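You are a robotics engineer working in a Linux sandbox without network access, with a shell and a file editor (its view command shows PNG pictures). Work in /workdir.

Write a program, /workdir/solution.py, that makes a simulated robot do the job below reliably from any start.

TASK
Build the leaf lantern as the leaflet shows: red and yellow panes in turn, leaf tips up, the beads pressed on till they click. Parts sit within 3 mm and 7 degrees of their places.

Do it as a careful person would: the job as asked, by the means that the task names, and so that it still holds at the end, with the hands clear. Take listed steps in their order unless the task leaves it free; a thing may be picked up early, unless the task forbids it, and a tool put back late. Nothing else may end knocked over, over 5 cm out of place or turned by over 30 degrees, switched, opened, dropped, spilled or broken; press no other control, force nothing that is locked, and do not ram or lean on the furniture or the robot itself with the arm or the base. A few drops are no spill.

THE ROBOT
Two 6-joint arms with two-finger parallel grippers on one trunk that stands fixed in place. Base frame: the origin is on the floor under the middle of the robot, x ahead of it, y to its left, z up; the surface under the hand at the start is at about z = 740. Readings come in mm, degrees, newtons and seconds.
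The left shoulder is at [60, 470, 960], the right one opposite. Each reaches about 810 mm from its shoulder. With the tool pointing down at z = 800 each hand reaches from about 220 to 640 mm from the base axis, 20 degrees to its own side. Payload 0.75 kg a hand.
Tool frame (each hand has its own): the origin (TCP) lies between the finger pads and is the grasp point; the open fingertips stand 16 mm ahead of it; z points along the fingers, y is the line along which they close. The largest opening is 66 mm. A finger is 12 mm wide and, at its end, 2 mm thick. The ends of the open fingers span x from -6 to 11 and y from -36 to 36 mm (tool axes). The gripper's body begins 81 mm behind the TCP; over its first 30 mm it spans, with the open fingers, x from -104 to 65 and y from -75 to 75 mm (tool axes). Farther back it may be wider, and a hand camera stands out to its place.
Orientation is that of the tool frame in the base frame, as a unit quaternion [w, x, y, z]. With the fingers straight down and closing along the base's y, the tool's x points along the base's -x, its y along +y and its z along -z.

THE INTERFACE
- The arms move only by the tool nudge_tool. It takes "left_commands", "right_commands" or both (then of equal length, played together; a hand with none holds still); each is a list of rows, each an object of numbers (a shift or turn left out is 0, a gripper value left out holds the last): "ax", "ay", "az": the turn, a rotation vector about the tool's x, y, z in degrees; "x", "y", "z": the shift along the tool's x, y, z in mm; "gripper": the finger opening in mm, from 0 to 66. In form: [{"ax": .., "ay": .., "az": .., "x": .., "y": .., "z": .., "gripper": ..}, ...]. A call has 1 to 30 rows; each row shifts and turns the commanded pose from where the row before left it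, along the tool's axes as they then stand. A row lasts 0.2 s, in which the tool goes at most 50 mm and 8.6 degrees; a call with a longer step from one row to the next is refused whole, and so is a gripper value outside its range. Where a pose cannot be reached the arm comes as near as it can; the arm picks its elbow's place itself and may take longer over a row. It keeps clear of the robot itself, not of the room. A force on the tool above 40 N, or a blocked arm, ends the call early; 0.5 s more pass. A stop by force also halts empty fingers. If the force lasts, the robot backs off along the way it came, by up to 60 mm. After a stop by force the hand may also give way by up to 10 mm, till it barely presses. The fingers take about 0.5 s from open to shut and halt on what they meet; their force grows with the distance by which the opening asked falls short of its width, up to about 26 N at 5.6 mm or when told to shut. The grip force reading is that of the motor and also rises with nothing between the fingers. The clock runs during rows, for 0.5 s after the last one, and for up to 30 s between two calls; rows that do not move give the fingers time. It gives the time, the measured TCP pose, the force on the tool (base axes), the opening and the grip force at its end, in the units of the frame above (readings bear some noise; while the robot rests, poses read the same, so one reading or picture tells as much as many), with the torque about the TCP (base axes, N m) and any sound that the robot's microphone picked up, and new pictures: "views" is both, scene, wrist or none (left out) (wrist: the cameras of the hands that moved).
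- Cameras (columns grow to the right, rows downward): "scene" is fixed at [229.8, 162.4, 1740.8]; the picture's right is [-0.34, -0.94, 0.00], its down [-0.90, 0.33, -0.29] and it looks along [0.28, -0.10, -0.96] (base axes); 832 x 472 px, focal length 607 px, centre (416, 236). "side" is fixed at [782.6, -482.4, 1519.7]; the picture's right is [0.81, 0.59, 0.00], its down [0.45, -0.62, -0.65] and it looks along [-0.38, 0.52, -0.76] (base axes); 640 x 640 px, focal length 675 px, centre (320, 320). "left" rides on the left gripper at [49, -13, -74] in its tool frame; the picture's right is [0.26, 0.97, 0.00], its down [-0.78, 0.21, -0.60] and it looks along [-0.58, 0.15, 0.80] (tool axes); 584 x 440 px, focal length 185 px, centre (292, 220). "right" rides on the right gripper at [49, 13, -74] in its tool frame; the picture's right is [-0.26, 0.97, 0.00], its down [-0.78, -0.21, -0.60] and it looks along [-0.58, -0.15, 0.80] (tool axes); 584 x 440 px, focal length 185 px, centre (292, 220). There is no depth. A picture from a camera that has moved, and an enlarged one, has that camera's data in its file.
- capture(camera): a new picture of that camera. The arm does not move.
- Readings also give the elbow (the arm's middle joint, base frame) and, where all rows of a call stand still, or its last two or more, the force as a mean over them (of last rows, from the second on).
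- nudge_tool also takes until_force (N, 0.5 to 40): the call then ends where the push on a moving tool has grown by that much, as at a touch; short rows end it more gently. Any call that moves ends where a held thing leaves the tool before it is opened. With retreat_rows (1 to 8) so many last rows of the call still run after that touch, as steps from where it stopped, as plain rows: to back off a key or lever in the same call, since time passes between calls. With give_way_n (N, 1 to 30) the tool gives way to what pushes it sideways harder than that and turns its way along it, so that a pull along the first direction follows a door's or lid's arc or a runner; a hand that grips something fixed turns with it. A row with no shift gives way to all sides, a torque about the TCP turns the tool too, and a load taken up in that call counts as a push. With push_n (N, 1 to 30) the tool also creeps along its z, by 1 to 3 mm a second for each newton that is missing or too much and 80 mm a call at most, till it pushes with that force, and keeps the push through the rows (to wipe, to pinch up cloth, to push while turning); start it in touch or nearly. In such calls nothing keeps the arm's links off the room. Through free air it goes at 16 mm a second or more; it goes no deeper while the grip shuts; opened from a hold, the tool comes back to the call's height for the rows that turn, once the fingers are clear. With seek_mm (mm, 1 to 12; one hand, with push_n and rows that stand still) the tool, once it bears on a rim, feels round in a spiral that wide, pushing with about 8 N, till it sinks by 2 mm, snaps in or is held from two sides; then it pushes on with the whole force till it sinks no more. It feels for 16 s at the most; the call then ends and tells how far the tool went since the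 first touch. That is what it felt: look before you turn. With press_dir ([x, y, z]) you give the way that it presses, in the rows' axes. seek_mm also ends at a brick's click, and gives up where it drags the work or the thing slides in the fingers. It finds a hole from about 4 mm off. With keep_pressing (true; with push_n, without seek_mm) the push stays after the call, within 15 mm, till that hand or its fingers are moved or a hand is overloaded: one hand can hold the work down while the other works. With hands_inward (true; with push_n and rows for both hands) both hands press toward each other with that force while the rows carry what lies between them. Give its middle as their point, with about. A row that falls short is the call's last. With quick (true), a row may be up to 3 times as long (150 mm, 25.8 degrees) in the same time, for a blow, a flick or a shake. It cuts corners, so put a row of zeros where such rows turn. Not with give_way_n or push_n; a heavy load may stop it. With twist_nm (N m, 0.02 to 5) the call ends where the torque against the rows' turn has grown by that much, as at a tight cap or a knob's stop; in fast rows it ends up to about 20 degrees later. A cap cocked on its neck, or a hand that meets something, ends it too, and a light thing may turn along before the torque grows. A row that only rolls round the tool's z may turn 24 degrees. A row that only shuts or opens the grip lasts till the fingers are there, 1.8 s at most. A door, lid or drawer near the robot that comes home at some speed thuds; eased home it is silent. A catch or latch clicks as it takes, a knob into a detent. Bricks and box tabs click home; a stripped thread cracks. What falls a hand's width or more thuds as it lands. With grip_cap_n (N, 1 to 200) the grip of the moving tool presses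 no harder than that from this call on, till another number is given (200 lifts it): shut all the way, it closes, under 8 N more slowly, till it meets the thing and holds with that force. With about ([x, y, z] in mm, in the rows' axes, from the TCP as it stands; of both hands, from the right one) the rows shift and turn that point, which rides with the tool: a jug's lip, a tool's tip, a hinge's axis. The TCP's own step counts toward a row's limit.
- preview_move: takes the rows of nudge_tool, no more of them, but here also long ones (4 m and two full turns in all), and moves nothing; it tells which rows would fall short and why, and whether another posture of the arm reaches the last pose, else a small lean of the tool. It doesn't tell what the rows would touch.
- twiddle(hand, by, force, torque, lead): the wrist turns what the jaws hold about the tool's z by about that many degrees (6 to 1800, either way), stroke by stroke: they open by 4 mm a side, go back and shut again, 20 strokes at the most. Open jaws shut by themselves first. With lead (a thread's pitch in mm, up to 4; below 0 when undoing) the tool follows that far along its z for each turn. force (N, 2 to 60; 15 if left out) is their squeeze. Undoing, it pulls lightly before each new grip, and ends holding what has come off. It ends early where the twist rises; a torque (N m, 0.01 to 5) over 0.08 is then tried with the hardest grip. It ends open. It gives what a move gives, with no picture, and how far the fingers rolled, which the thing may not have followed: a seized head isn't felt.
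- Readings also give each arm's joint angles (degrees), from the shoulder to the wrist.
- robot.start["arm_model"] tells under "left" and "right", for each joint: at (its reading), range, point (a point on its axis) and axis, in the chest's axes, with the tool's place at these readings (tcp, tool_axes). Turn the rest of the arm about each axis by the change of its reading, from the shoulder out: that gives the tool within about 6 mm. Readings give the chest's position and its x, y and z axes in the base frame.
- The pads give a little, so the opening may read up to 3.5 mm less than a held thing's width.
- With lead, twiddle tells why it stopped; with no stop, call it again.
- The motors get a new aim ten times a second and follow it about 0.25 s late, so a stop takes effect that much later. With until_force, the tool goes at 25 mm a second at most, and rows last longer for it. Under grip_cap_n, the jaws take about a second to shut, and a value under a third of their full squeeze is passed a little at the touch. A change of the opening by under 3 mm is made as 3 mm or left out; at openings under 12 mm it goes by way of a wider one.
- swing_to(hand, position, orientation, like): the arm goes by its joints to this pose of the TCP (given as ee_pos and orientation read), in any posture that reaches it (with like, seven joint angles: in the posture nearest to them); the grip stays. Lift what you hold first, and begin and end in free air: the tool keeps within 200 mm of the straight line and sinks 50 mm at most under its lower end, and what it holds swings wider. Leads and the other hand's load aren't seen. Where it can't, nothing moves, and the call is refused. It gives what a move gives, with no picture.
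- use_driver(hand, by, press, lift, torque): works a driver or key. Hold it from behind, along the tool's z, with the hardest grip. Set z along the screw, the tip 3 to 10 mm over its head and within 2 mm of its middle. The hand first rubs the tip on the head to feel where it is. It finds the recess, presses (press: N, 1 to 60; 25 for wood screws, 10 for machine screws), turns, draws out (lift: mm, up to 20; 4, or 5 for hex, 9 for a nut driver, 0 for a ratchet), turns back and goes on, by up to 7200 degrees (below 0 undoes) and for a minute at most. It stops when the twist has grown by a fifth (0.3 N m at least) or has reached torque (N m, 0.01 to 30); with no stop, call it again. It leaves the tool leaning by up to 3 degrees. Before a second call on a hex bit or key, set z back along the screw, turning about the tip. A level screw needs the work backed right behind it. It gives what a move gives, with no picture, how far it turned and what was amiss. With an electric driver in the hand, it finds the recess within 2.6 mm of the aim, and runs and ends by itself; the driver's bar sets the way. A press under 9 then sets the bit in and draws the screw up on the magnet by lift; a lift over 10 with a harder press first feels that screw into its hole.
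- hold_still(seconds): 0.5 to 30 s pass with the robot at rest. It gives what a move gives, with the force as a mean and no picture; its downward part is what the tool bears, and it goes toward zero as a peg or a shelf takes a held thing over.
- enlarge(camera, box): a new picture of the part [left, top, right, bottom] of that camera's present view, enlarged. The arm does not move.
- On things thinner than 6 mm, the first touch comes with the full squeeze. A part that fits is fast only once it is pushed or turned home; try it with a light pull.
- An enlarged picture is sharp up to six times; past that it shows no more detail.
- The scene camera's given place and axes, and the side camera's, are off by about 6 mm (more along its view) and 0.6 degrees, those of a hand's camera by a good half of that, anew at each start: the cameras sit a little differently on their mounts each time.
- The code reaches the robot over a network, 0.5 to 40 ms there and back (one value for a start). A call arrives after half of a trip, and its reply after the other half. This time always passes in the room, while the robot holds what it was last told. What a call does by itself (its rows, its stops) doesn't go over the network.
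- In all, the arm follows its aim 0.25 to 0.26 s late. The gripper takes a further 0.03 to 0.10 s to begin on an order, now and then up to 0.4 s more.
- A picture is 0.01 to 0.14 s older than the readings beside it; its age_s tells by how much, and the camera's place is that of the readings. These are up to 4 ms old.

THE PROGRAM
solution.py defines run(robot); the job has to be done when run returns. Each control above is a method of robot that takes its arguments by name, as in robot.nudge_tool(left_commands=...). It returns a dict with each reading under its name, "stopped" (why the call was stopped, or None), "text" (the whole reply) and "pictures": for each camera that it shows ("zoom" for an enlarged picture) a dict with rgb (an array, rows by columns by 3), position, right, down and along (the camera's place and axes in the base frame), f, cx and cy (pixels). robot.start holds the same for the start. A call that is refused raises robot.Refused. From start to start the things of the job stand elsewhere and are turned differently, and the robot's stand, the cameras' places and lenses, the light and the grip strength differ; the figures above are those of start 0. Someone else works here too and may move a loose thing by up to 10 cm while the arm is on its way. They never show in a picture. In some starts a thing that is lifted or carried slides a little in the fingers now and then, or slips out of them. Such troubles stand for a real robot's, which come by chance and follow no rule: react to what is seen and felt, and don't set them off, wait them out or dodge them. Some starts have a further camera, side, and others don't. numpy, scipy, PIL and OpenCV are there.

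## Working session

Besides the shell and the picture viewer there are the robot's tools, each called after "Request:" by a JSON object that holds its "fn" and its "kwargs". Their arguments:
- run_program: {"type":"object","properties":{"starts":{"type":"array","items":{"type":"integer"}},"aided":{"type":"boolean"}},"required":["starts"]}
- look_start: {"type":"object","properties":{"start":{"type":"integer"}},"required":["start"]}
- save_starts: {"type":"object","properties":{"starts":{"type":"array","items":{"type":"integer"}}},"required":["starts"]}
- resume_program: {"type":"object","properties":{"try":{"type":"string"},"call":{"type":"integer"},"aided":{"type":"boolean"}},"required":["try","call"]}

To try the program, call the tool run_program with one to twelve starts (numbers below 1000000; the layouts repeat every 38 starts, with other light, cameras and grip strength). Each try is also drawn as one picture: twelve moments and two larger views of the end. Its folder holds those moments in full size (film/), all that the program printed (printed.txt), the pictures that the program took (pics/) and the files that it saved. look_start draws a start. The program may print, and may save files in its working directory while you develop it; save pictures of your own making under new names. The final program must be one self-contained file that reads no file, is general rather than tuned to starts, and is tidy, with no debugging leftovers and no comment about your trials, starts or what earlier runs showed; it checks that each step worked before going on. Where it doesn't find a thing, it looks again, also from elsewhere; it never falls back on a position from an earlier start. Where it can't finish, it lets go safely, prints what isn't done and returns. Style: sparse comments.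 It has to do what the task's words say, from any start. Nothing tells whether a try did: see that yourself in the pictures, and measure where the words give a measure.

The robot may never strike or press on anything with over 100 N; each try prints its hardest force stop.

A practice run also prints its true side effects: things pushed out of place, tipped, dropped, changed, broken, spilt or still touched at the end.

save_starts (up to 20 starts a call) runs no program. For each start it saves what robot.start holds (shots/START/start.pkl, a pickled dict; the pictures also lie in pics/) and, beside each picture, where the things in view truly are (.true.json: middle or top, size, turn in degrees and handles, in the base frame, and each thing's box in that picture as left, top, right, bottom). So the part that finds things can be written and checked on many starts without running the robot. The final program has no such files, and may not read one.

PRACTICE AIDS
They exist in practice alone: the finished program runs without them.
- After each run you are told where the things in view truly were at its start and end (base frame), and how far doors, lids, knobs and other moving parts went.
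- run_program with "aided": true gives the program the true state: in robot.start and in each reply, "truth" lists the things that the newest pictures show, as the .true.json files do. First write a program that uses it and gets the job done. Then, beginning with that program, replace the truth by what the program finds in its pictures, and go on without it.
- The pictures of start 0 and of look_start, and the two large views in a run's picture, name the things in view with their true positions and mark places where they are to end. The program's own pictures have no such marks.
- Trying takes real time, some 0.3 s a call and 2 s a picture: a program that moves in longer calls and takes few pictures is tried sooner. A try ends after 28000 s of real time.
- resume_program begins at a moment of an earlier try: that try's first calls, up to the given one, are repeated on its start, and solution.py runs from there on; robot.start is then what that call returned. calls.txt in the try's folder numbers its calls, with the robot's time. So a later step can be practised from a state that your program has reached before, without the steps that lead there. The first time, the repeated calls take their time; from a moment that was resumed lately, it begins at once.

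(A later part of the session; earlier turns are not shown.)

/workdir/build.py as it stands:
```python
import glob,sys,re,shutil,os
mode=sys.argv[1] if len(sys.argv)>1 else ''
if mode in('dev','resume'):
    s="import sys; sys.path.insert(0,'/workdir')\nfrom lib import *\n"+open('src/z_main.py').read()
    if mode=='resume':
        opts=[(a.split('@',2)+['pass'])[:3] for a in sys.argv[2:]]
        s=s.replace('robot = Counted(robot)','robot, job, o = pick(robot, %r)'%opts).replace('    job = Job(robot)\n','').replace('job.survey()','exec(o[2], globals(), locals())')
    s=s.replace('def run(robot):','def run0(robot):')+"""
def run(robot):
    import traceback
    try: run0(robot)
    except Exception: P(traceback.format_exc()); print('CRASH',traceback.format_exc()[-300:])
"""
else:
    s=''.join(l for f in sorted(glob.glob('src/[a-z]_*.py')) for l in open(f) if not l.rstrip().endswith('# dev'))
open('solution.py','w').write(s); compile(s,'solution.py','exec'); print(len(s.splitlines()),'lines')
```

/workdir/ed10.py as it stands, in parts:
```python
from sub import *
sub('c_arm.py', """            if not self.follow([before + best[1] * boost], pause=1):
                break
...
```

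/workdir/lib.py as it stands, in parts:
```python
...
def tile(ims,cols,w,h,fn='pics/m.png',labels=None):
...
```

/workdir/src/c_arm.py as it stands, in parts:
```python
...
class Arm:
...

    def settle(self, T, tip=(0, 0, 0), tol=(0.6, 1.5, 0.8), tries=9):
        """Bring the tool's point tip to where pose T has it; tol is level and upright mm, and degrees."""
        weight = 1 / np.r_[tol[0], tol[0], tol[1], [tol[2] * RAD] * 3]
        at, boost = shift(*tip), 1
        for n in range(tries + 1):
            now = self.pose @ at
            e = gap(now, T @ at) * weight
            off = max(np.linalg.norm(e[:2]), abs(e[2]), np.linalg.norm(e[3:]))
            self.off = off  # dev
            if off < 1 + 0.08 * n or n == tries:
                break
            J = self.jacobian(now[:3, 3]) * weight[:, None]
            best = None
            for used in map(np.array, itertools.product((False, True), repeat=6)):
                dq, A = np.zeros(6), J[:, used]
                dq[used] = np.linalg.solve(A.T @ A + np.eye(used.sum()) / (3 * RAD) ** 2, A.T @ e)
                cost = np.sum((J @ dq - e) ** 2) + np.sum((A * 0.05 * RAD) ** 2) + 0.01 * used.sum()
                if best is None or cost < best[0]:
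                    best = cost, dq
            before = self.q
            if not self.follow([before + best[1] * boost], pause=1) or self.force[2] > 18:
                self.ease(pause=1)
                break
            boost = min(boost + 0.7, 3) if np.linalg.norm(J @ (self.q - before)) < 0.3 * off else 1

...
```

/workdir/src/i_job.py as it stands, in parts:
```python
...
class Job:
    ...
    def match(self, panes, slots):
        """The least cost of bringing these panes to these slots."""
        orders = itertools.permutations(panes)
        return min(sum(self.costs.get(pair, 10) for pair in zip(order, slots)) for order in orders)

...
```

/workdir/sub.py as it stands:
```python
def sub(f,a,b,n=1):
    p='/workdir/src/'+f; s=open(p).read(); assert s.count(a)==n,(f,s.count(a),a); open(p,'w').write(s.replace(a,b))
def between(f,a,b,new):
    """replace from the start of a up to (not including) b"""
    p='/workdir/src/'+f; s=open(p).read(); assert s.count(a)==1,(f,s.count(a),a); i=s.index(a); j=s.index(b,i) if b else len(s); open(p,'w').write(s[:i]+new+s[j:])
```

```bash
cd /workdir && python3 - <<'E'
import glob,re,numpy as np
g=[];h=[]
for f in glob.glob('runs/04[0-5]*/log.txt'):
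    last=''
    for l in open(f):
        if re.match(r'(tea|post|pane|roof|bead)',l): last=l[:110].strip()
        m=re.match(r'  grip (\w+) ([\d.]+) ([\d.]+) (.*)',l)
        if m: g.append((float(m[3]),f[5:-8],m[2],m[4],last))
        m=re.match(r'  hover (\[.*\]) ([\d.]+)',l)
        if m: h.append((float(m[2]),f[5:-8],m[1],last))
for a in (g,h):
    v=np.array([x[0] for x in a]); print(len(v),[(t,int((v>t).sum())) for t in (1.8,2.5,3.5,5)])
    for x in sorted(a,reverse=True)[:9]: print(x)
E
```

```text
914 [(1.8, 4), (2.5, 3), (3.5, 2), (5, 1)]
(7.26, '045_start227', '52.7', '[7.21 2.24 3.1  0.2  0.91 0.44]', "pane 0 from [555.12   5.13   0.02] 13.0 [('take', 'l', ((0, 0, 83), 0, 47, (2, 11)), 1), ('fit', 'l', ((0, 0,")
(3.97, '040_start63', '15.7', '[-1.49  0.67  4.   -0.   -0.46 -0.42]', "bead 1 from [271.84 -91.68  -9.  ] 7.7 [('take', 'r', ((0, 0, 7.9), 0, 0, (2.5, 12.5)), 0), ('rest', 'r', ((0,")
(3.37, '045_start189', '52.8', '[ 2.41  1.09  2.29 -0.24 -0.41  0.15]', "pane 0 from [555.12   5.23   0.02] 14.9 [('take', 'l', ((0, -3.5, 83), 0, 50, (2, 11)), 1), ('fit', 'l', ((0,")
(2.29, '042_start2015', '2.0', '[-1.6  -0.03 -1.69  0.15 -0.21 -0.04]', "pane 0 from [449.89 -44.68   0.03] 9.8 [('take', 'l', ((0, 13, 78), 90, 30, (2, 8)), 0), ('fit', 'l', ((0, 13,")
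(1.77, '045_start151', '1.8', '[-1.03 -0.16 -1.55 -0.09 -0.22  0.04]', "pane 5 from [449.82   5.47   0.03] 14.8 [('take', 'l', ((0, 0, 76), 90, 15, (2, 8)), 0), ('fit', 'l', ((0, 0,")
(1.52, '041_start995', '1.9', '[-0.03 -1.89 -0.06  0.54 -0.21 -0.03]', "pane 5 from [450.   -44.72   0.03] 15.7 [('take', 'l', ((0, 0, 76), 90, 30, (2, 8)), 0), ('fit', 'l', ((0, 0,")
(1.46, '041_start993', '1.8', '[-0.36  0.54  1.24 -0.16  0.14  0.04]', "pane 1 from [ 450.01 -229.71    0.02] 3.3 [('take', 'r', ((0, 0, 76), 90, 30, (2, 8)), 0), ('fit', 'r', ((0, 0")
(1.35, '045_start151', '1.8', '[-1.07  1.36  0.61 -0.6  -0.18  0.17]', "pane 1 from [450.08 -79.78   0.03] 5.1 [('take', 'l', ((0, 0, 76), 90, 42, (2, 8)), 0), ('fit', 'l', ((0, 0, 7")
(1.32, '040_start201', '14.1', '[ 0.86  0.58  0.11  0.31  0.22 -0.25]', "bead 0 from [ 479.3  -197.89   -0.  ] 7.6 [('take', 'r', ((0, 0, 7.9), 0, 0, (2.5, 12.5)), 0), ('rest', 'r', (")
919 [(1.8, 58), (2.5, 40), (3.5, 24), (5, 5)]
(9.51, '042_start2036', '[-0.95 -1.31  0.58 -1.06  0.06  0.02]', "bead 2 from [ 290.81 -246.93   15.15] 3.0 [('fit', 'r', ((0, 0, 7.9), 0, 30, (2.5, 12.5)), 1)]")
(8.55, '041_start989', '[-1.08 -1.78  1.74  0.53 -0.39  0.08]', "bead 2 from [ 283.84 -217.55   14.88] 3.7 [('fit', 'r', ((0, 0, 7.9), 0, 30, (2.5, 12.5)), 1)]")
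(7.5, '042_start2019', '[ 1.51  1.97 21.    0.32 -0.63 -0.03]', "bead 4 from [ 419.56 -258.72   13.99] 1.7 [('fit', 'r', ((0, 0, 7.9), 0, 0, (2.5, 12.5)), 1)]")
(6.94, '040_start203', '[ 1.28 -2.85 19.8  -0.16 -0.11 -0.06]', "post 5 from [430.27 224.19  21.71] 2.5 [('fit', 'l', ((0, 0, 85), 90, 42, (1.5, 5)), 1)]")
(6.72, '040_start67', '[-3.13  1.84 14.88  0.7   0.52 -0.27]', "post 4 from [560.43 270.22  20.97] 0.5 [('fit', 'l', ((0, 0, 85), 90, 15, (1.5, 5)), 1)]")
(4.92, '041_start995', '[-1.6   1.53 12.45  0.44  0.39  0.02]', "post 4 from [480.09 269.24  23.83] 0.4 [('fit', 'l', ((0, 0, 85), 90, 15, (1.5, 5)), 1)]")
(4.89, '041_start993', '[-2.07  0.74 92.93  0.07  0.12 -0.03]', "pane 0 from [ 554.13 -144.83   18.61] 5.4 [('fit', 'r', ((0, 0, 77), 0, 42, (2, 10)), 1)]")
(4.75, '042_start2019', '[ 1.03 -1.87 17.73 -0.63  0.09 -0.34]', "post 4 from [561.23 224.69  21.74] 1.4 [('fit', 'l', ((0, 0, 85), 90, 30, (1.5, 5)), 1)]")
(4.63, '041_start990', '[-1.41 -1.53 10.67  0.29  0.13  0.02]', "bead 3 from [483.18 -61.7   16.23] 2.8 [('fit', 'r', ((0, 0, 7.9), 0, 30, (2.5, 12.5)), 1)]")
```

```bash
cd /workdir && python3 - <<'E'
from sub import *
sub('c_arm.py','tol=(0.6, 1.5, 0.8), tries=9):','tol=(0.6, 1.5, 0.8), tries=15):')
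sub('c_arm.py','if off < 1 + 0.08 * n or n == tries:','if off < 1 + 0.08 * n + (n >= 9) or n == tries:')
E
python3 build.py && python3 lint.py && cp solution.py clean_v5.py && diff clean_v3.py solution.py; python3 -c "
print([(s,s%38) for s in (4027,4065,4030,4056,4038,4042,4051,4054,4055,4059,4046,4033)])"
```

```text
2500 lines
unused top: []
unused attrs: []
unused in offer ['grasp']
undefined: []
long lines []
dev words []
677c677
<     def settle(self, T, tip=(0, 0, 0), tol=(0.6, 1.5, 0.8), tries=9):
---
>     def settle(self, T, tip=(0, 0, 0), tol=(0.6, 1.5, 0.8), tries=15):
685c685
<             if off < 1 + 0.08 * n or n == tries:
---
>             if off < 1 + 0.08 * n + (n >= 9) or n == tries:
1501c1501,1504
<                    + grasps([(0, 0, 77), (0, 0, 45), (0, 0, 22)], [0], TILTS + (90, -90), PANE_WIDE, 66, (2, 10), 1.0),
---
>                    + grasps([(0, -21, 82)], [90], [58], 3, 18, (2, 11), 2.0)
>                    + grasps([(0, 0, 77), (0, 0, 45), (0, 0, 22)], [0], TILTS + (90, -90), PANE_WIDE, 66, (2, 10), 1.0)
>                    + grasps([(0, 0, 83)], [0], (47, 50, 53, 57), PANE_WIDE, 66, (2, 11), 2.0)
>                    + grasps([(0, 3.5, 83), (0, -3.5, 83)], [0], (50, 54), PANE_WIDE, 66, (2, 11), 4.0),
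1652c1655
<     options = [grasp._replace(slack=slack) for grasp in options] + ([holder.held(slack + 1)] if holder else [])
---
>     options = [grasp._replace(slack=slack) for grasp in options] + ([holder.held(min(slack + 1, 3))] if holder else [])
1720,1721c1723,1724
<     for slack in (0, 1, 2):
<         if best is None or len(best[1]) > 4:
---
>     for slack in range(4):
>         if best is None or len(best[1]) > 4 and slack < 3:
2122a2126
>         arm.hold[1, 3] -= apply(arm.hold, thing.kind.middle)[1]
[(4027, 37), (4065, 37), (4030, 2), (4056, 28), (4038, 10), (4042, 14), (4051, 23), (4054, 26), (4055, 27), (4059, 31), (4046, 18), (4033, 5)]
```

Request:
{"fn": "run_program", "kwargs": {"starts": [4027,4065,4030,4056,4038,4042,4051,4054,4055,4059,4046,4033], "aided": false}}

```text
start 4027: the program ran to its end; ended at 1303 s after 1193 calls; force stops 0; side effects: none; picture: runs/046_start4027/film.png
truly, at the start (base frame, mm): lantern base middle [482.0, 140.0, 763.0], turned -90.0 degrees; electric tea light middle [323.0, 112.0, 768.0], turned -64.0 degrees; grooved post middle [492.0, 420.0, 809.0], turned -90.0 degrees; grooved post middle [492.0, 365.0, 809.0], turned -90.0 degrees; grooved post middle [492.0, 310.0, 809.0], turned -90.0 degrees; grooved post middle [572.0, 420.0, 809.0], turned -90.0 degrees; grooved post middle [572.0, 365.0, 809.0], turned -90.0 degrees; grooved post middle [572.0, 310.0, 809.0], turned -90.0 degrees; red leaf pane middle [463.0, -5.0, 793.0], turned -90.0 degrees; yellow leaf pane middle [568.0, -5.0, 793.0], turned -90.0 degrees; red leaf pane middle [463.0, -90.0, 793.0], turned -90.0 degrees; yellow leaf pane middle [568.0, -90.0, 793.0], turned -90.0 degrees; red leaf pane middle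 [463.0, -175.0, 793.0], turned -90.0 degrees; yellow leaf pane middle [568.0, -175.0, 793.0], turned -90.0 degrees; lantern roof middle [339.0, 343.0, 764.0], turned 176.0 degrees; wooden bead middle [382.0, -133.0, 757.0], turned 140.0 degrees
truly, at the end (base frame, mm): lantern base middle [482.0, 140.0, 763.0], turned -90.0 degrees; electric tea light middle [481.0, 140.0, 791.0], turned -49.0 degrees; grooved post middle [536.0, 171.0, 824.0], turned -90.0 degrees; grooved post middle [482.0, 202.0, 824.0], turned -149.0 degrees; grooved post middle [428.0, 109.0, 824.0], turned -149.0 degrees; grooved post middle [536.0, 109.0, 824.0], turned -150.0 degrees; grooved post middle [482.0, 78.0, 824.0], turned -90.0 degrees; grooved post middle [429.0, 171.0, 824.0], turned -90.0 degrees; red leaf pane middle [536.0, 140.0, 822.0], turned -90.0 degrees; yellow leaf pane middle [509.0, 186.0, 822.0], turned 150.0 degrees; red leaf pane middle [455.0, 186.0, 822.0], turned 30.0 degrees; yellow leaf pane middle [429.0, 139.0, 822.0], turned -90.0 degrees; red leaf pane middle [456.0, 93.0, 822.0], turned -30.0 degrees; yellow leaf pane middle [510.0, 93.0, 822.0], turned -150.0 degrees; lantern roof middle [482.0, 140.0, 883.0], turned 150.0 degrees; wooden bead middle [482.0, 78.0, 882.0], turned 152.0 degrees
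The lantern is built.

start 4065: the program ran to its end; ended at 1363 s after 1187 calls; force stops 0; side effects: none; picture: runs/046_start4065/film.png
truly, at the start (base frame, mm): lantern base middle [482.0, 140.0, 763.0], turned -90.0 degrees; electric tea light middle [323.0, 112.0, 768.0], turned -64.0 degrees; grooved post middle [492.0, 420.0, 809.0], turned -90.0 degrees; grooved post middle [492.0, 365.0, 809.0], turned -90.0 degrees; grooved post middle [492.0, 310.0, 809.0], turned -90.0 degrees; grooved post middle [572.0, 420.0, 809.0], turned -90.0 degrees; grooved post middle [572.0, 365.0, 809.0], turned -90.0 degrees; grooved post middle [572.0, 310.0, 809.0], turned -90.0 degrees; red leaf pane middle [463.0, -5.0, 793.0], turned -90.0 degrees; yellow leaf pane middle [568.0, -5.0, 793.0], turned -90.0 degrees; red leaf pane middle [463.0, -90.0, 793.0], turned -90.0 degrees; yellow leaf pane middle [568.0, -90.0, 793.0], turned -90.0 degrees; red leaf pane middle [463.0, -175.0, 793.0], turned -90.0 degrees; yellow leaf pane middle [568.0, -175.0, 793.0], turned -90.0 degrees; lantern roof middle [339.0, 343.0, 764.0], turned 176.0 degrees; wooden bead middle [382.0, -133.0, 757.0], turned 140.0 degrees
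truly, at the end (base frame, mm): lantern base middle [480.0, 140.0, 763.0], turned -88.0 degrees; electric tea light middle [479.0, 139.0, 791.0], turned -47.0 degrees; grooved post middle [533.0, 172.0, 824.0], turned -89.0 degrees; grooved post middle [478.0, 202.0, 824.0], turned -148.0 degrees; grooved post middle [427.0, 107.0, 824.0], turned -148.0 degrees; grooved post middle [534.0, 110.0, 824.0], turned -148.0 degrees; grooved post middle [481.0, 78.0, 824.0], turned -88.0 degrees; grooved post middle [425.0, 170.0, 824.0], turned -88.0 degrees; red leaf pane middle [533.0, 141.0, 822.0], turned -89.0 degrees; yellow leaf pane middle [506.0, 187.0, 822.0], turned 151.0 degrees; red leaf pane middle [452.0, 185.0, 822.0], turned 31.0 degrees; yellow leaf pane middle [426.0, 139.0, 822.0], turned -89.0 degrees; red leaf pane middle [454.0, 93.0, 822.0], turned -29.0 degrees; yellow leaf pane middle [507.0, 94.0, 822.0], turned -149.0 degrees; lantern roof middle [480.0, 140.0, 883.0], turned 151.0 degrees; wooden bead middle [481.0, 78.0, 882.0], turned 153.0 degrees
The lantern is built.

start 4030: the program ran to its end; ended at 1316 s after 1156 calls; force stops 0; side effects: none; picture: runs/046_start4030/film.png
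truly, at the start (base frame, mm): lantern base middle [482.0, 140.0, 763.0], turned -90.0 degrees; electric tea light middle [350.0, 74.0, 768.0], turned -34.0 degrees; grooved post middle [492.0, 420.0, 809.0], turned -90.0 degrees; grooved post middle [492.0, 365.0, 809.0], turned -90.0 degrees; grooved post middle [492.0, 310.0, 809.0], turned -90.0 degrees; grooved post middle [572.0, 420.0, 809.0], turned -90.0 degrees; grooved post middle [572.0, 365.0, 809.0], turned -90.0 degrees; grooved post middle [572.0, 310.0, 809.0], turned -90.0 degrees; red leaf pane middle [463.0, -5.0, 793.0], turned -90.0 degrees; yellow leaf pane middle [568.0, -5.0, 793.0], turned -90.0 degrees; red leaf pane middle [463.0, -90.0, 793.0], turned -90.0 degrees; yellow leaf pane middle [568.0, -90.0, 793.0], turned -90.0 degrees; red leaf pane middle [463.0, -175.0, 793.0], turned -90.0 degrees; yellow leaf pane middle [568.0, -175.0, 793.0], turned -90.0 degrees; lantern roof middle [377.0, 360.0, 764.0], turned -90.0 degrees; wooden bead middle [495.0, -73.0, 757.0], turned -22.0 degrees
truly, at the end (base frame, mm): lantern base middle [482.0, 140.0, 763.0], turned -90.0 degrees; electric tea light middle [481.0, 140.0, 791.0], turned -19.0 degrees; grooved post middle [535.0, 171.0, 824.0], turned -90.0 degrees; grooved post middle [428.0, 171.0, 824.0], turned -90.0 degrees; grooved post middle [428.0, 109.0, 824.0], turned -150.0 degrees; grooved post middle [535.0, 109.0, 824.0], turned -150.0 degrees; grooved post middle [481.0, 202.0, 824.0], turned -150.0 degrees; grooved post middle [482.0, 78.0, 824.0], turned -90.0 degrees; red leaf pane middle [535.0, 140.0, 822.0], turned -90.0 degrees; yellow leaf pane middle [508.0, 187.0, 822.0], turned 150.0 degrees; red leaf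 pane middle [454.0, 187.0, 822.0], turned 30.0 degrees; yellow leaf pane middle [428.0, 140.0, 822.0], turned -90.0 degrees; red leaf pane middle [455.0, 94.0, 822.0], turned -30.0 degrees; yellow leaf pane middle [508.0, 94.0, 822.0], turned -150.0 degrees; lantern roof middle [481.0, 140.0, 883.0], turned -90.0 degrees; wooden bead middle [428.0, 109.0, 882.0], turned -71.0 degrees
The lantern is built.

start 4056: the program ran to its end; ended at 1322 s after 1134 calls; force stops 0; side effects: none; picture: runs/046_start4056/film.png
truly, at the start (base frame, mm): lantern base middle [532.0, 190.0, 763.0], turned -90.0 degrees; electric tea light middle [381.0, 246.0, 768.0], turned 119.0 degrees; grooved post middle [542.0, 470.0, 809.0], turned -90.0 degrees; grooved post middle [542.0, 415.0, 809.0], turned -90.0 degrees; grooved post middle [542.0, 360.0, 809.0], turned -90.0 degrees; grooved post middle [622.0, 470.0, 809.0], turned -90.0 degrees; grooved post middle [622.0, 415.0, 809.0], turned -90.0 degrees; grooved post middle [622.0, 360.0, 809.0], turned -90.0 degrees; red leaf pane middle [513.0, 45.0, 793.0], turned -90.0 degrees; yellow leaf pane middle [618.0, 45.0, 793.0], turned -90.0 degrees; red leaf pane middle [513.0, -40.0, 793.0], turned -90.0 degrees; yellow leaf pane middle [618.0, -40.0, 793.0], turned -90.0 degrees; red leaf pane middle [513.0, -125.0, 793.0], turned -90.0 degrees; yellow leaf pane middle [618.0, -125.0, 793.0], turned -90.0 degrees; lantern roof middle [427.0, 410.0, 764.0], turned -90.0 degrees; wooden bead middle [586.0, -150.0, 757.0], turned 52.0 degrees
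truly, at the end (base frame, mm): lantern base middle [532.0, 190.0, 763.0], turned -90.0 degrees; electric tea light middle [531.0, 190.0, 791.0], turned 119.0 degrees; grooved post middle [585.0, 221.0, 824.0], turned -90.0 degrees; grooved post middle [478.0, 221.0, 824.0], turned -90.0 degrees; grooved post middle [532.0, 252.0, 824.0], turned -150.0 degrees; grooved post middle [585.0, 159.0, 824.0], turned -150.0 degrees; grooved post middle [531.0, 128.0, 824.0], turned -90.0 degrees; grooved post middle [478.0, 159.0, 824.0], turned -150.0 degrees; red leaf pane middle [558.0, 237.0, 822.0], turned -30.0 degrees; yellow leaf pane middle [585.0, 189.0, 822.0], turned -90.0 degrees; red leaf pane middle [477.0, 189.0, 822.0], turned -90.0 degrees; yellow leaf pane middle [504.0, 143.0, 822.0], turned -30.0 degrees; red leaf pane middle [558.0, 143.0, 822.0], turned 30.0 degrees; yellow leaf pane middle [504.0, 236.0, 822.0], turned 30.0 degrees; lantern roof middle [531.0, 190.0, 883.0], turned -90.0 degrees; wooden bead middle [531.0, 128.0, 882.0], turned -4.0 degrees
The lantern is built.

start 4038: the program ran to its end; ended at 1143 s after 1016 calls; force stops 0; side effects: none; picture: runs/046_start4038/film.png
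truly, at the start (base frame, mm): lantern base middle [482.0, 140.0, 763.0], turned -90.0 degrees; electric tea light middle [315.0, 89.0, 768.0], turned 75.0 degrees; grooved post middle [492.0, 420.0, 809.0], turned -90.0 degrees; grooved post middle [492.0, 365.0, 809.0], turned -90.0 degrees; grooved post middle [492.0, 310.0, 809.0], turned -90.0 degrees; grooved post middle [572.0, 420.0, 809.0], turned -90.0 degrees; grooved post middle [572.0, 365.0, 809.0], turned -90.0 degrees; grooved post middle [572.0, 310.0, 809.0], turned -90.0 degrees; red leaf pane middle [463.0, -5.0, 793.0], turned -90.0 degrees; yellow leaf pane middle [568.0, -5.0, 793.0], turned -90.0 degrees; red leaf pane middle [463.0, -90.0, 793.0], turned -90.0 degrees; yellow leaf pane middle [568.0, -90.0, 793.0], turned -90.0 degrees; red leaf pane middle [463.0, -175.0, 793.0], turned -90.0 degrees; yellow leaf pane middle [568.0, -175.0, 793.0], turned -90.0 degrees; lantern roof middle [391.0, 358.0, 764.0], turned -90.0 degrees; wooden bead middle [303.0, -21.0, 757.0], turned 45.0 degrees
truly, at the end (base frame, mm): lantern base middle [482.0, 140.0, 763.0], turned -90.0 degrees; electric tea light middle [483.0, 140.0, 791.0], turned 90.0 degrees; grooved post middle [536.0, 171.0, 824.0], turned -90.0 degrees; grooved post middle [429.0, 171.0, 824.0], turned -90.0 degrees; grooved post middle [428.0, 109.0, 824.0], turned -150.0 degrees; grooved post middle [536.0, 109.0, 824.0], turned -148.0 degrees; grooved post middle [482.0, 202.0, 824.0], turned -150.0 degrees; grooved post middle [482.0, 78.0, 824.0], turned -89.0 degrees; red leaf pane middle [536.0, 140.0, 822.0], turned -90.0 degrees; yellow leaf pane middle [509.0, 187.0, 822.0], turned -30.0 degrees; red leaf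 pane middle [456.0, 187.0, 822.0], turned 29.0 degrees; yellow leaf pane middle [428.0, 140.0, 822.0], turned -90.0 degrees; red leaf pane middle [455.0, 93.0, 822.0], turned -30.0 degrees; yellow leaf pane middle [509.0, 94.0, 822.0], turned -151.0 degrees; lantern roof middle [482.0, 140.0, 884.0], turned -90.0 degrees; wooden bead middle [482.0, 78.0, 882.0], turned 79.0 degrees
The lantern is built.

start 4042: the program ran to its end; ended at 1276 s after 1106 calls; force stops 0; side effects: none; picture: runs/046_start4042/film.png
truly, at the start (base frame, mm): lantern base middle [532.0, 40.0, 763.0], turned -90.0 degrees; electric tea light middle [386.0, -16.0, 768.0], turned 79.0 degrees; grooved post middle [542.0, 320.0, 809.0], turned -90.0 degrees; grooved post middle [542.0, 265.0, 809.0], turned -90.0 degrees; grooved post middle [542.0, 210.0, 809.0], turned -90.0 degrees; grooved post middle [622.0, 320.0, 809.0], turned -90.0 degrees; grooved post middle [622.0, 265.0, 809.0], turned -90.0 degrees; grooved post middle [622.0, 210.0, 809.0], turned -90.0 degrees; red leaf pane middle [513.0, -105.0, 793.0], turned -90.0 degrees; yellow leaf pane middle [618.0, -105.0, 793.0], turned -90.0 degrees; red leaf pane middle [513.0, -190.0, 793.0], turned -90.0 degrees; yellow leaf pane middle [618.0, -190.0, 793.0], turned -90.0 degrees; red leaf pane middle [513.0, -275.0, 793.0], turned -90.0 degrees; yellow leaf pane middle [618.0, -275.0, 793.0], turned -90.0 degrees; lantern roof middle [402.0, 268.0, 764.0], turned 35.0 degrees; wooden bead middle [375.0, -282.0, 757.0], turned -17.0 degrees
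truly, at the end (base frame, mm): lantern base middle [530.0, 42.0, 763.0], turned -90.0 degrees; electric tea light middle [530.0, 41.0, 791.0], turned 94.0 degrees; grooved post middle [583.0, 10.0, 824.0], turned -30.0 degrees; grooved post middle [476.0, 11.0, 824.0], turned -150.0 degrees; grooved post middle [530.0, 104.0, 824.0], turned -151.0 degrees; grooved post middle [584.0, 72.0, 824.0], turned -89.0 degrees; grooved post middle [529.0, -21.0, 824.0], turned -90.0 degrees; grooved post middle [476.0, 73.0, 824.0], turned -90.0 degrees; red leaf pane middle [557.0, 88.0, 822.0], turned -30.0 degrees; yellow leaf pane middle [502.0, -5.0, 822.0], turned -30.0 degrees; red leaf pane middle [476.0, 41.0, 822.0], turned -90.0 degrees; yellow leaf pane middle [503.0, 88.0, 822.0], turned -150.0 degrees; red leaf pane middle [556.0, -5.0, 822.0], turned -151.0 degrees; yellow leaf pane middle [583.0, 41.0, 822.0], turned -90.0 degrees; lantern roof middle [530.0, 41.0, 884.0], turned 150.0 degrees; wooden bead middle [583.0, 10.0, 882.0], turned 150.0 degrees
The lantern is built.

start 4051: the program ran to its end; ended at 1173 s after 1073 calls; force stops 0; side effects: none; picture: runs/046_start4051/film.png
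truly, at the start (base frame, mm): lantern base middle [482.0, 40.0, 763.0], turned -90.0 degrees; electric tea light middle [536.0, 162.0, 768.0], turned -84.0 degrees; grooved post middle [492.0, 320.0, 809.0], turned -90.0 degrees; grooved post middle [492.0, 265.0, 809.0], turned -90.0 degrees; grooved post middle [492.0, 210.0, 809.0], turned -90.0 degrees; grooved post middle [572.0, 320.0, 809.0], turned -90.0 degrees; grooved post middle [572.0, 265.0, 809.0], turned -90.0 degrees; grooved post middle [572.0, 210.0, 809.0], turned -90.0 degrees; red leaf pane middle [463.0, -105.0, 793.0], turned -90.0 degrees; yellow leaf pane middle [568.0, -105.0, 793.0], turned -90.0 degrees; red leaf pane middle [463.0, -190.0, 793.0], turned -90.0 degrees; yellow leaf pane middle [568.0, -190.0, 793.0], turned -90.0 degrees; red leaf pane middle [463.0, -275.0, 793.0], turned -90.0 degrees; yellow leaf pane middle [568.0, -275.0, 793.0], turned -90.0 degrees; lantern roof middle [365.0, 297.0, 764.0], turned -116.0 degrees; wooden bead middle [514.0, -230.0, 757.0], turned -123.0 degrees
truly, at the end (base frame, mm): lantern base middle [482.0, 41.0, 763.0], turned -90.0 degrees; electric tea light middle [482.0, 41.0, 791.0], turned -114.0 degrees; grooved post middle [482.0, 103.0, 824.0], turned -150.0 degrees; grooved post middle [428.0, 72.0, 824.0], turned -90.0 degrees; grooved post middle [536.0, 10.0, 824.0], turned -150.0 degrees; grooved post middle [482.0, -21.0, 824.0], turned -90.0 degrees; grooved post middle [428.0, 10.0, 824.0], turned -150.0 degrees; grooved post middle [536.0, 72.0, 824.0], turned -90.0 degrees; red leaf pane middle [509.0, 88.0, 822.0], turned -30.0 degrees; yellow leaf pane middle [455.0, 88.0, 822.0], turned -150.0 degrees; red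 leaf pane middle [428.0, 41.0, 822.0], turned -90.0 degrees; yellow leaf pane middle [455.0, -6.0, 822.0], turned -30.0 degrees; red leaf pane middle [509.0, -5.0, 822.0], turned -150.0 degrees; yellow leaf pane middle [535.0, 41.0, 822.0], turned -90.0 degrees; lantern roof middle [482.0, 41.0, 883.0], turned 150.0 degrees; wooden bead middle [536.0, 10.0, 882.0], turned 150.0 degrees
The lantern is built.

start 4054: the program ran to its end; ended at 1193 s after 1025 calls; force stops 0; side effects: none; picture: runs/046_start4054/film.png
truly, at the start (base frame, mm): lantern base middle [482.0, 40.0, 763.0], turned -90.0 degrees; electric tea light middle [489.0, 162.0, 768.0], turned 31.0 degrees; grooved post middle [492.0, 320.0, 809.0], turned -90.0 degrees; grooved post middle [492.0, 265.0, 809.0], turned -90.0 degrees; grooved post middle [492.0, 210.0, 809.0], turned -90.0 degrees; grooved post middle [572.0, 320.0, 809.0], turned -90.0 degrees; grooved post middle [572.0, 265.0, 809.0], turned -90.0 degrees; grooved post middle [572.0, 210.0, 809.0], turned -90.0 degrees; red leaf pane middle [463.0, -105.0, 793.0], turned -90.0 degrees; yellow leaf pane middle [568.0, -105.0, 793.0], turned -90.0 degrees; red leaf pane middle [463.0, -190.0, 793.0], turned -90.0 degrees; yellow leaf pane middle [568.0, -190.0, 793.0], turned -90.0 degrees; red leaf pane middle [463.0, -275.0, 793.0], turned -90.0 degrees; yellow leaf pane middle [568.0, -275.0, 793.0], turned -90.0 degrees; lantern roof middle [377.0, 260.0, 764.0], turned -90.0 degrees; wooden bead middle [319.0, -285.0, 757.0], turned 109.0 degrees
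truly, at the end (base frame, mm): lantern base middle [481.0, 41.0, 763.0], turned -90.0 degrees; electric tea light middle [481.0, 41.0, 791.0], turned -89.0 degrees; grooved post middle [481.0, 103.0, 824.0], turned -149.0 degrees; grooved post middle [427.0, 72.0, 824.0], turned -90.0 degrees; grooved post middle [535.0, 10.0, 824.0], turned -150.0 degrees; grooved post middle [482.0, -21.0, 824.0], turned -89.0 degrees; grooved post middle [428.0, 9.0, 824.0], turned -150.0 degrees; grooved post middle [535.0, 72.0, 824.0], turned -90.0 degrees; red leaf pane middle [508.0, 87.0, 822.0], turned -30.0 degrees; yellow leaf pane middle [454.0, 87.0, 822.0], turned -150.0 degrees; red leaf pane middle [427.0, 40.0, 822.0], turned -90.0 degrees; yellow leaf pane middle [455.0, -6.0, 822.0], turned -29.0 degrees; red leaf pane middle [508.0, -5.0, 822.0], turned -150.0 degrees; yellow leaf pane middle [535.0, 41.0, 822.0], turned -90.0 degrees; lantern roof middle [481.0, 41.0, 883.0], turned 151.0 degrees; wooden bead middle [481.0, 103.0, 882.0], turned 3.0 degrees
The lantern is built.

start 4055: the program ran to its end; ended at 1161 s after 976 calls; force stops 0; side effects: none; picture: runs/046_start4055/film.png
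truly, at the start (base frame, mm): lantern base middle [482.0, 90.0, 763.0], turned -90.0 degrees; electric tea light middle [319.0, 131.0, 768.0], turned -154.0 degrees; grooved post middle [492.0, 370.0, 809.0], turned -90.0 degrees; grooved post middle [492.0, 315.0, 809.0], turned -90.0 degrees; grooved post middle [492.0, 260.0, 809.0], turned -90.0 degrees; grooved post middle [572.0, 370.0, 809.0], turned -90.0 degrees; grooved post middle [572.0, 315.0, 809.0], turned -90.0 degrees; grooved post middle [572.0, 260.0, 809.0], turned -90.0 degrees; red leaf pane middle [463.0, -55.0, 793.0], turned -90.0 degrees; yellow leaf pane middle [568.0, -55.0, 793.0], turned -90.0 degrees; red leaf pane middle [463.0, -140.0, 793.0], turned -90.0 degrees; yellow leaf pane middle [568.0, -140.0, 793.0], turned -90.0 degrees; red leaf pane middle [463.0, -225.0, 793.0], turned -90.0 degrees; yellow leaf pane middle [568.0, -225.0, 793.0], turned -90.0 degrees; lantern roof middle [359.0, 345.0, 764.0], turned -72.0 degrees; wooden bead middle [496.0, -111.0, 757.0], turned 153.0 degrees
truly, at the end (base frame, mm): lantern base middle [482.0, 91.0, 763.0], turned -90.0 degrees; electric tea light middle [481.0, 91.0, 791.0], turned -138.0 degrees; grooved post middle [481.0, 153.0, 824.0], turned -150.0 degrees; grooved post middle [428.0, 121.0, 824.0], turned -91.0 degrees; grooved post middle [482.0, 29.0, 824.0], turned -90.0 degrees; grooved post middle [535.0, 60.0, 824.0], turned -150.0 degrees; grooved post middle [428.0, 60.0, 824.0], turned -150.0 degrees; grooved post middle [535.0, 122.0, 824.0], turned -89.0 degrees; red leaf pane middle [535.0, 91.0, 822.0], turned -90.0 degrees; yellow leaf pane middle [428.0, 90.0, 822.0], turned -90.0 degrees; red leaf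 pane middle [454.0, 44.0, 822.0], turned -30.0 degrees; yellow leaf pane middle [508.0, 138.0, 822.0], turned -30.0 degrees; red leaf pane middle [454.0, 137.0, 822.0], turned -149.0 degrees; yellow leaf pane middle [508.0, 44.0, 822.0], turned -150.0 degrees; lantern roof middle [481.0, 91.0, 884.0], turned -90.0 degrees; wooden bead middle [481.0, 153.0, 882.0], turned -147.0 degrees
The lantern is built.

start 4059: the program ran to its end; ended at 1329 s after 1069 calls; force stops 0; side effects: none; picture: runs/046_start4059/film.png
truly, at the start (base frame, mm): lantern base middle [482.0, -10.0, 763.0], turned -90.0 degrees; electric tea light middle [321.0, -77.0, 768.0], turned -104.0 degrees; grooved post middle [492.0, 270.0, 809.0], turned -90.0 degrees; grooved post middle [492.0, 215.0, 809.0], turned -90.0 degrees; grooved post middle [492.0, 160.0, 809.0], turned -90.0 degrees; grooved post middle [572.0, 270.0, 809.0], turned -90.0 degrees; grooved post middle [572.0, 215.0, 809.0], turned -90.0 degrees; grooved post middle [572.0, 160.0, 809.0], turned -90.0 degrees; red leaf pane middle [463.0, -155.0, 793.0], turned -90.0 degrees; yellow leaf pane middle [568.0, -155.0, 793.0], turned -90.0 degrees; red leaf pane middle [463.0, -240.0, 793.0], turned -90.0 degrees; yellow leaf pane middle [568.0, -240.0, 793.0], turned -90.0 degrees; red leaf pane middle [463.0, -325.0, 793.0], turned -90.0 degrees; yellow leaf pane middle [568.0, -325.0, 793.0], turned -90.0 degrees; lantern roof middle [342.0, 189.0, 764.0], turned -162.0 degrees; wooden bead middle [510.0, -303.0, 757.0], turned -69.0 degrees
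truly, at the end (base frame, mm): lantern base middle [481.0, -10.0, 763.0], turned -90.0 degrees; electric tea light middle [481.0, -10.0, 791.0], turned -122.0 degrees; grooved post middle [535.0, -41.0, 824.0], turned 90.0 degrees; grooved post middle [427.0, -41.0, 824.0], turned -151.0 degrees; grooved post middle [427.0, 21.0, 824.0], turned -90.0 degrees; grooved post middle [535.0, 21.0, 824.0], turned -89.0 degrees; grooved post middle [481.0, -72.0, 824.0], turned -90.0 degrees; grooved post middle [481.0, 52.0, 824.0], turned -150.0 degrees; red leaf pane middle [454.0, -56.0, 822.0], turned 149.0 degrees; yellow leaf pane middle [507.0, 37.0, 822.0], turned -30.0 degrees; red leaf pane middle [454.0, 36.0, 822.0], turned -150.0 degrees; yellow leaf pane middle [427.0, -10.0, 822.0], turned -90.0 degrees; red leaf pane middle [534.0, -10.0, 822.0], turned -90.0 degrees; yellow leaf pane middle [507.0, -57.0, 822.0], turned -150.0 degrees; lantern roof middle [481.0, -10.0, 883.0], turned -30.0 degrees; wooden bead middle [535.0, -41.0, 882.0], turned 25.0 degrees
The lantern is built.

start 4046: the program ran to its end; ended at 1133 s after 953 calls; force stops 0; side effects: none; picture: runs/046_start4046/film.png
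truly, at the start (base frame, mm): lantern base middle [482.0, 40.0, 763.0], turned -90.0 degrees; electric tea light middle [326.0, 3.0, 768.0], turned -76.0 degrees; grooved post middle [492.0, 320.0, 809.0], turned -90.0 degrees; grooved post middle [492.0, 265.0, 809.0], turned -90.0 degrees; grooved post middle [492.0, 210.0, 809.0], turned -90.0 degrees; grooved post middle [572.0, 320.0, 809.0], turned -90.0 degrees; grooved post middle [572.0, 265.0, 809.0], turned -90.0 degrees; grooved post middle [572.0, 210.0, 809.0], turned -90.0 degrees; red leaf pane middle [463.0, -105.0, 793.0], turned -90.0 degrees; yellow leaf pane middle [568.0, -105.0, 793.0], turned -90.0 degrees; red leaf pane middle [463.0, -190.0, 793.0], turned -90.0 degrees; yellow leaf pane middle [568.0, -190.0, 793.0], turned -90.0 degrees; red leaf pane middle [463.0, -275.0, 793.0], turned -90.0 degrees; yellow leaf pane middle [568.0, -275.0, 793.0], turned -90.0 degrees; lantern roof middle [367.0, 291.0, 764.0], turned 83.0 degrees; wooden bead middle [513.0, -158.0, 757.0], turned -166.0 degrees
truly, at the end (base frame, mm): lantern base middle [482.0, 40.0, 763.0], turned -90.0 degrees; electric tea light middle [482.0, 39.0, 791.0], turned -60.0 degrees; grooved post middle [536.0, 9.0, 824.0], turned -30.0 degrees; grooved post middle [482.0, 102.0, 824.0], turned -149.0 degrees; grooved post middle [536.0, 71.0, 824.0], turned -90.0 degrees; grooved post middle [482.0, -22.0, 824.0], turned -90.0 degrees; grooved post middle [428.0, 9.0, 824.0], turned -150.0 degrees; grooved post middle [428.0, 71.0, 824.0], turned -90.0 degrees; red leaf pane middle [508.0, 87.0, 822.0], turned -29.0 degrees; yellow leaf pane middle [455.0, 86.0, 822.0], turned -149.0 degrees; red leaf pane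 middle [509.0, -6.0, 822.0], turned -150.0 degrees; yellow leaf pane middle [455.0, -6.0, 822.0], turned -30.0 degrees; red leaf pane middle [428.0, 40.0, 822.0], turned 90.0 degrees; yellow leaf pane middle [536.0, 41.0, 822.0], turned -90.0 degrees; lantern roof middle [482.0, 40.0, 883.0], turned 151.0 degrees; wooden bead middle [482.0, -22.0, 882.0], turned -152.0 degrees
The lantern is built.

start 4033: the program ran to its end; ended at 1287 s after 1010 calls; force stops 0; side effects: none; picture: runs/046_start4033/film.png
truly, at the start (base frame, mm): lantern base middle [482.0, -10.0, 763.0], turned -90.0 degrees; electric tea light middle [315.0, -27.0, 768.0], turned -148.0 degrees; grooved post middle [492.0, 270.0, 809.0], turned -90.0 degrees; grooved post middle [492.0, 215.0, 809.0], turned -90.0 degrees; grooved post middle [492.0, 160.0, 809.0], turned -90.0 degrees; grooved post middle [572.0, 270.0, 809.0], turned -90.0 degrees; grooved post middle [572.0, 215.0, 809.0], turned -90.0 degrees; grooved post middle [572.0, 160.0, 809.0], turned -90.0 degrees; red leaf pane middle [463.0, -155.0, 793.0], turned -90.0 degrees; yellow leaf pane middle [568.0, -155.0, 793.0], turned -90.0 degrees; red leaf pane middle [463.0, -240.0, 793.0], turned -90.0 degrees; yellow leaf pane middle [568.0, -240.0, 793.0], turned -90.0 degrees; red leaf pane middle [463.0, -325.0, 793.0], turned -90.0 degrees; yellow leaf pane middle [568.0, -325.0, 793.0], turned -90.0 degrees; lantern roof middle [377.0, 210.0, 764.0], turned -90.0 degrees; wooden bead middle [311.0, -324.0, 757.0], turned -146.0 degrees
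truly, at the end (base frame, mm): lantern base middle [482.0, -11.0, 763.0], turned -89.0 degrees; electric tea light middle [483.0, -11.0, 791.0], turned -163.0 degrees; grooved post middle [429.0, -43.0, 824.0], turned -149.0 degrees; grooved post middle [428.0, 20.0, 824.0], turned -90.0 degrees; grooved post middle [536.0, -41.0, 824.0], turned 91.0 degrees; grooved post middle [536.0, 21.0, 824.0], turned -90.0 degrees; grooved post middle [483.0, -73.0, 824.0], turned -89.0 degrees; grooved post middle [482.0, 51.0, 824.0], turned -149.0 degrees; red leaf pane middle [457.0, -58.0, 822.0], turned 151.0 degrees; yellow leaf pane middle [509.0, 36.0, 822.0], turned -29.0 degrees; red leaf pane middle [455.0, 36.0, 822.0], turned 31.0 degrees; yellow leaf pane middle [429.0, -12.0, 822.0], turned -90.0 degrees; red leaf pane middle [536.0, -11.0, 822.0], turned -89.0 degrees; yellow leaf pane middle [510.0, -57.0, 822.0], turned -149.0 degrees; lantern roof middle [482.0, -11.0, 884.0], turned 31.0 degrees; wooden bead middle [429.0, -43.0, 882.0], turned -129.0 degrees
The lantern is built.
```

```bash
cd /workdir && ls runs/046_start4027/film runs/046_start4027 | tr '\n' ' '; echo; ls runs/046_start4027/pics | tail -6; cat runs/046*/printed.txt | sort | uniq -c; cat runs/046*/calls.txt | awk '{$1="";$2="";$3=""; print}' | sort | uniq -c; for d in runs/046*; do echo $d $(grep -c swing_to $d/calls.txt) $(grep -n swing_to $d/calls.txt | cut -d: -f1 | tr '\n' ' '); done
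```

```text
runs/046_start4027: calls.txt film film.png pics printed.txt solution.py  runs/046_start4027/film: 00_0s.png 01_49s.png 02_102s.png 03_150s.png 04_212s.png 05_296s.png 06_467s.png 07_640s.png 08_835s.png 09_976s.png 10_1144s.png 11_1303s.png 
994_zoom.json
994_zoom.png
996_right.json
996_right.png
997_zoom.json
997_zoom.png
     12 The lantern is built.
   2619    capture
   2379    enlarge
   7871    nudge_tool
     29    swing_to
runs/046_start4027 3 1 2 93
runs/046_start4030 3 1 2 94
runs/046_start4033 2 1 2
runs/046_start4038 2 1 2
runs/046_start4042 2 1 2
runs/046_start4046 2 1 2
runs/046_start4051 2 1 2
runs/046_start4054 5 1 2 948 950 952
runs/046_start4055 2 1 2
runs/046_start4056 2 1 2
runs/046_start4059 2 1 2
runs/046_start4065 2 1 2
```

View /workdir/runs/046_start4027/film.png

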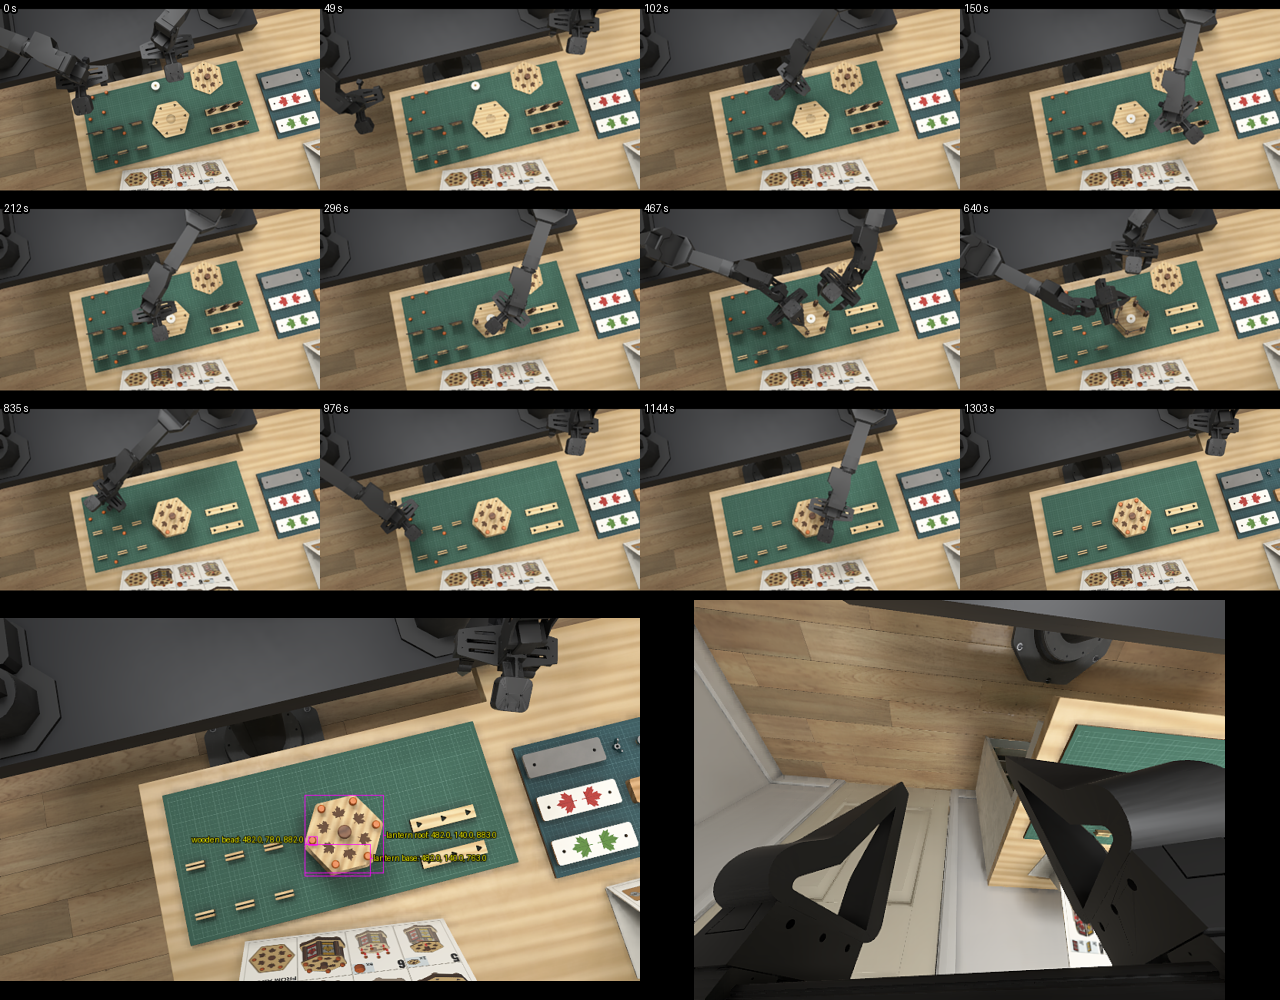

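```bash
cd /workdir && python3 - <<'E'
from lib import *
import glob
ims=[];lab=[]
for d in sorted(glob.glob('runs/046*')):
    f=sorted(glob.glob(d+'/film/11_*'))[0]; im=np.array(Image.open(f).convert('RGB'))
    ims.append(im); lab.append(d[-4:]); 
print(ims[0].shape)
tile(ims,3,560,318,'pics/ends.png',lab)
E
for s in 4027:84,104 4030:84,104 4054:936,975; do d=runs/046_start${s%:*}; echo $d; sed -n ${s#*:}p $d/calls.txt | tr '\n' ';'; echo; done; ls runs/046_start4027/pics | sort -n | grep png | sed -n 38,60p | tr '\n' ' '
```

```text
(400, 640, 3)
runs/046_start4027
84 126.6 s nudge_tool;85 127.7 s nudge_tool;86 128.7 s nudge_tool;87 129.6 s nudge_tool;88 130.5 s nudge_tool;89 130.5 s capture;90 130.6 s enlarge;91 132.3 s nudge_tool;92 134.7 s nudge_tool;93 135.4 s swing_to;94 137.4 s nudge_tool;95 137.4 s capture;96 142.4 s nudge_tool;97 142.4 s capture;98 149.8 s nudge_tool;99 152.7 s nudge_tool;100 152.7 s capture;101 160.4 s nudge_tool;102 161.3 s nudge_tool;103 161.3 s capture;104 161.4 s enlarge;
runs/046_start4030
84 127.9 s nudge_tool;85 129.0 s nudge_tool;86 129.9 s nudge_tool;87 130.9 s nudge_tool;88 131.8 s nudge_tool;89 132.8 s nudge_tool;90 132.8 s capture;91 132.9 s enlarge;92 134.2 s nudge_tool;93 139.4 s nudge_tool;94 140.1 s swing_to;95 141.5 s nudge_tool;96 142.5 s nudge_tool;97 142.5 s capture;98 142.6 s enlarge;99 143.8 s nudge_tool;100 144.5 s nudge_tool;101 144.5 s capture;102 144.6 s enlarge;103 145.7 s nudge_tool;104 147.4 s nudge_tool;
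runs/046_start4054
936 1084.2 s nudge_tool;937 1089.8 s nudge_tool;938 1094.9 s nudge_tool;939 1094.9 s capture;940 1095.0 s enlarge;941 1100.8 s nudge_tool;942 1100.8 s capture;943 1100.8 s enlarge;944 1105.6 s nudge_tool;945 1105.6 s capture;946 1105.6 s enlarge;947 1106.5 s nudge_tool;948 1107.2 s swing_to;949 1109.3 s nudge_tool;950 1110.0 s swing_to;951 1113.2 s nudge_tool;952 1113.9 s swing_to;953 1117.2 s nudge_tool;954 1117.2 s capture;955 1117.2 s enlarge;956 1118.6 s nudge_tool;957 1119.5 s nudge_tool;958 1119.5 s capture;959 1119.5 s enlarge;960 1120.9 s nudge_tool;961 1121.8 s nudge_tool;962 1122.9 s nudge_tool;963 1123.9 s nudge_tool;964 1124.8 s nudge_tool;965 1124.8 s capture;966 1124.8 s enlarge;967 1126.9 s nudge_tool;968 1130.2 s nudge_tool;969 1131.2 s nudge_tool;970 1131.2 s capture;971 1131.2 s enlarge;972 1132.2 s nudge_tool;973 1133.3 s nudge_tool;974 1134.6 s nudge_tool;975 1136.5 s nudge_tool;
095_zoom.png 097_left.png 098_zoom.png 105_left.png 106_zoom.png 112_left.png 114_left.png 118_left.png 122_left.png 123_zoom.png 126_left.png 127_zoom.png 134_left.png 135_zoom.png 139_left.png 140_zoom.png 144_left.png 145_zoom.png 153_left.png 154_zoom.png 159_left.png 160_zoom.png 164_left.png 
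```

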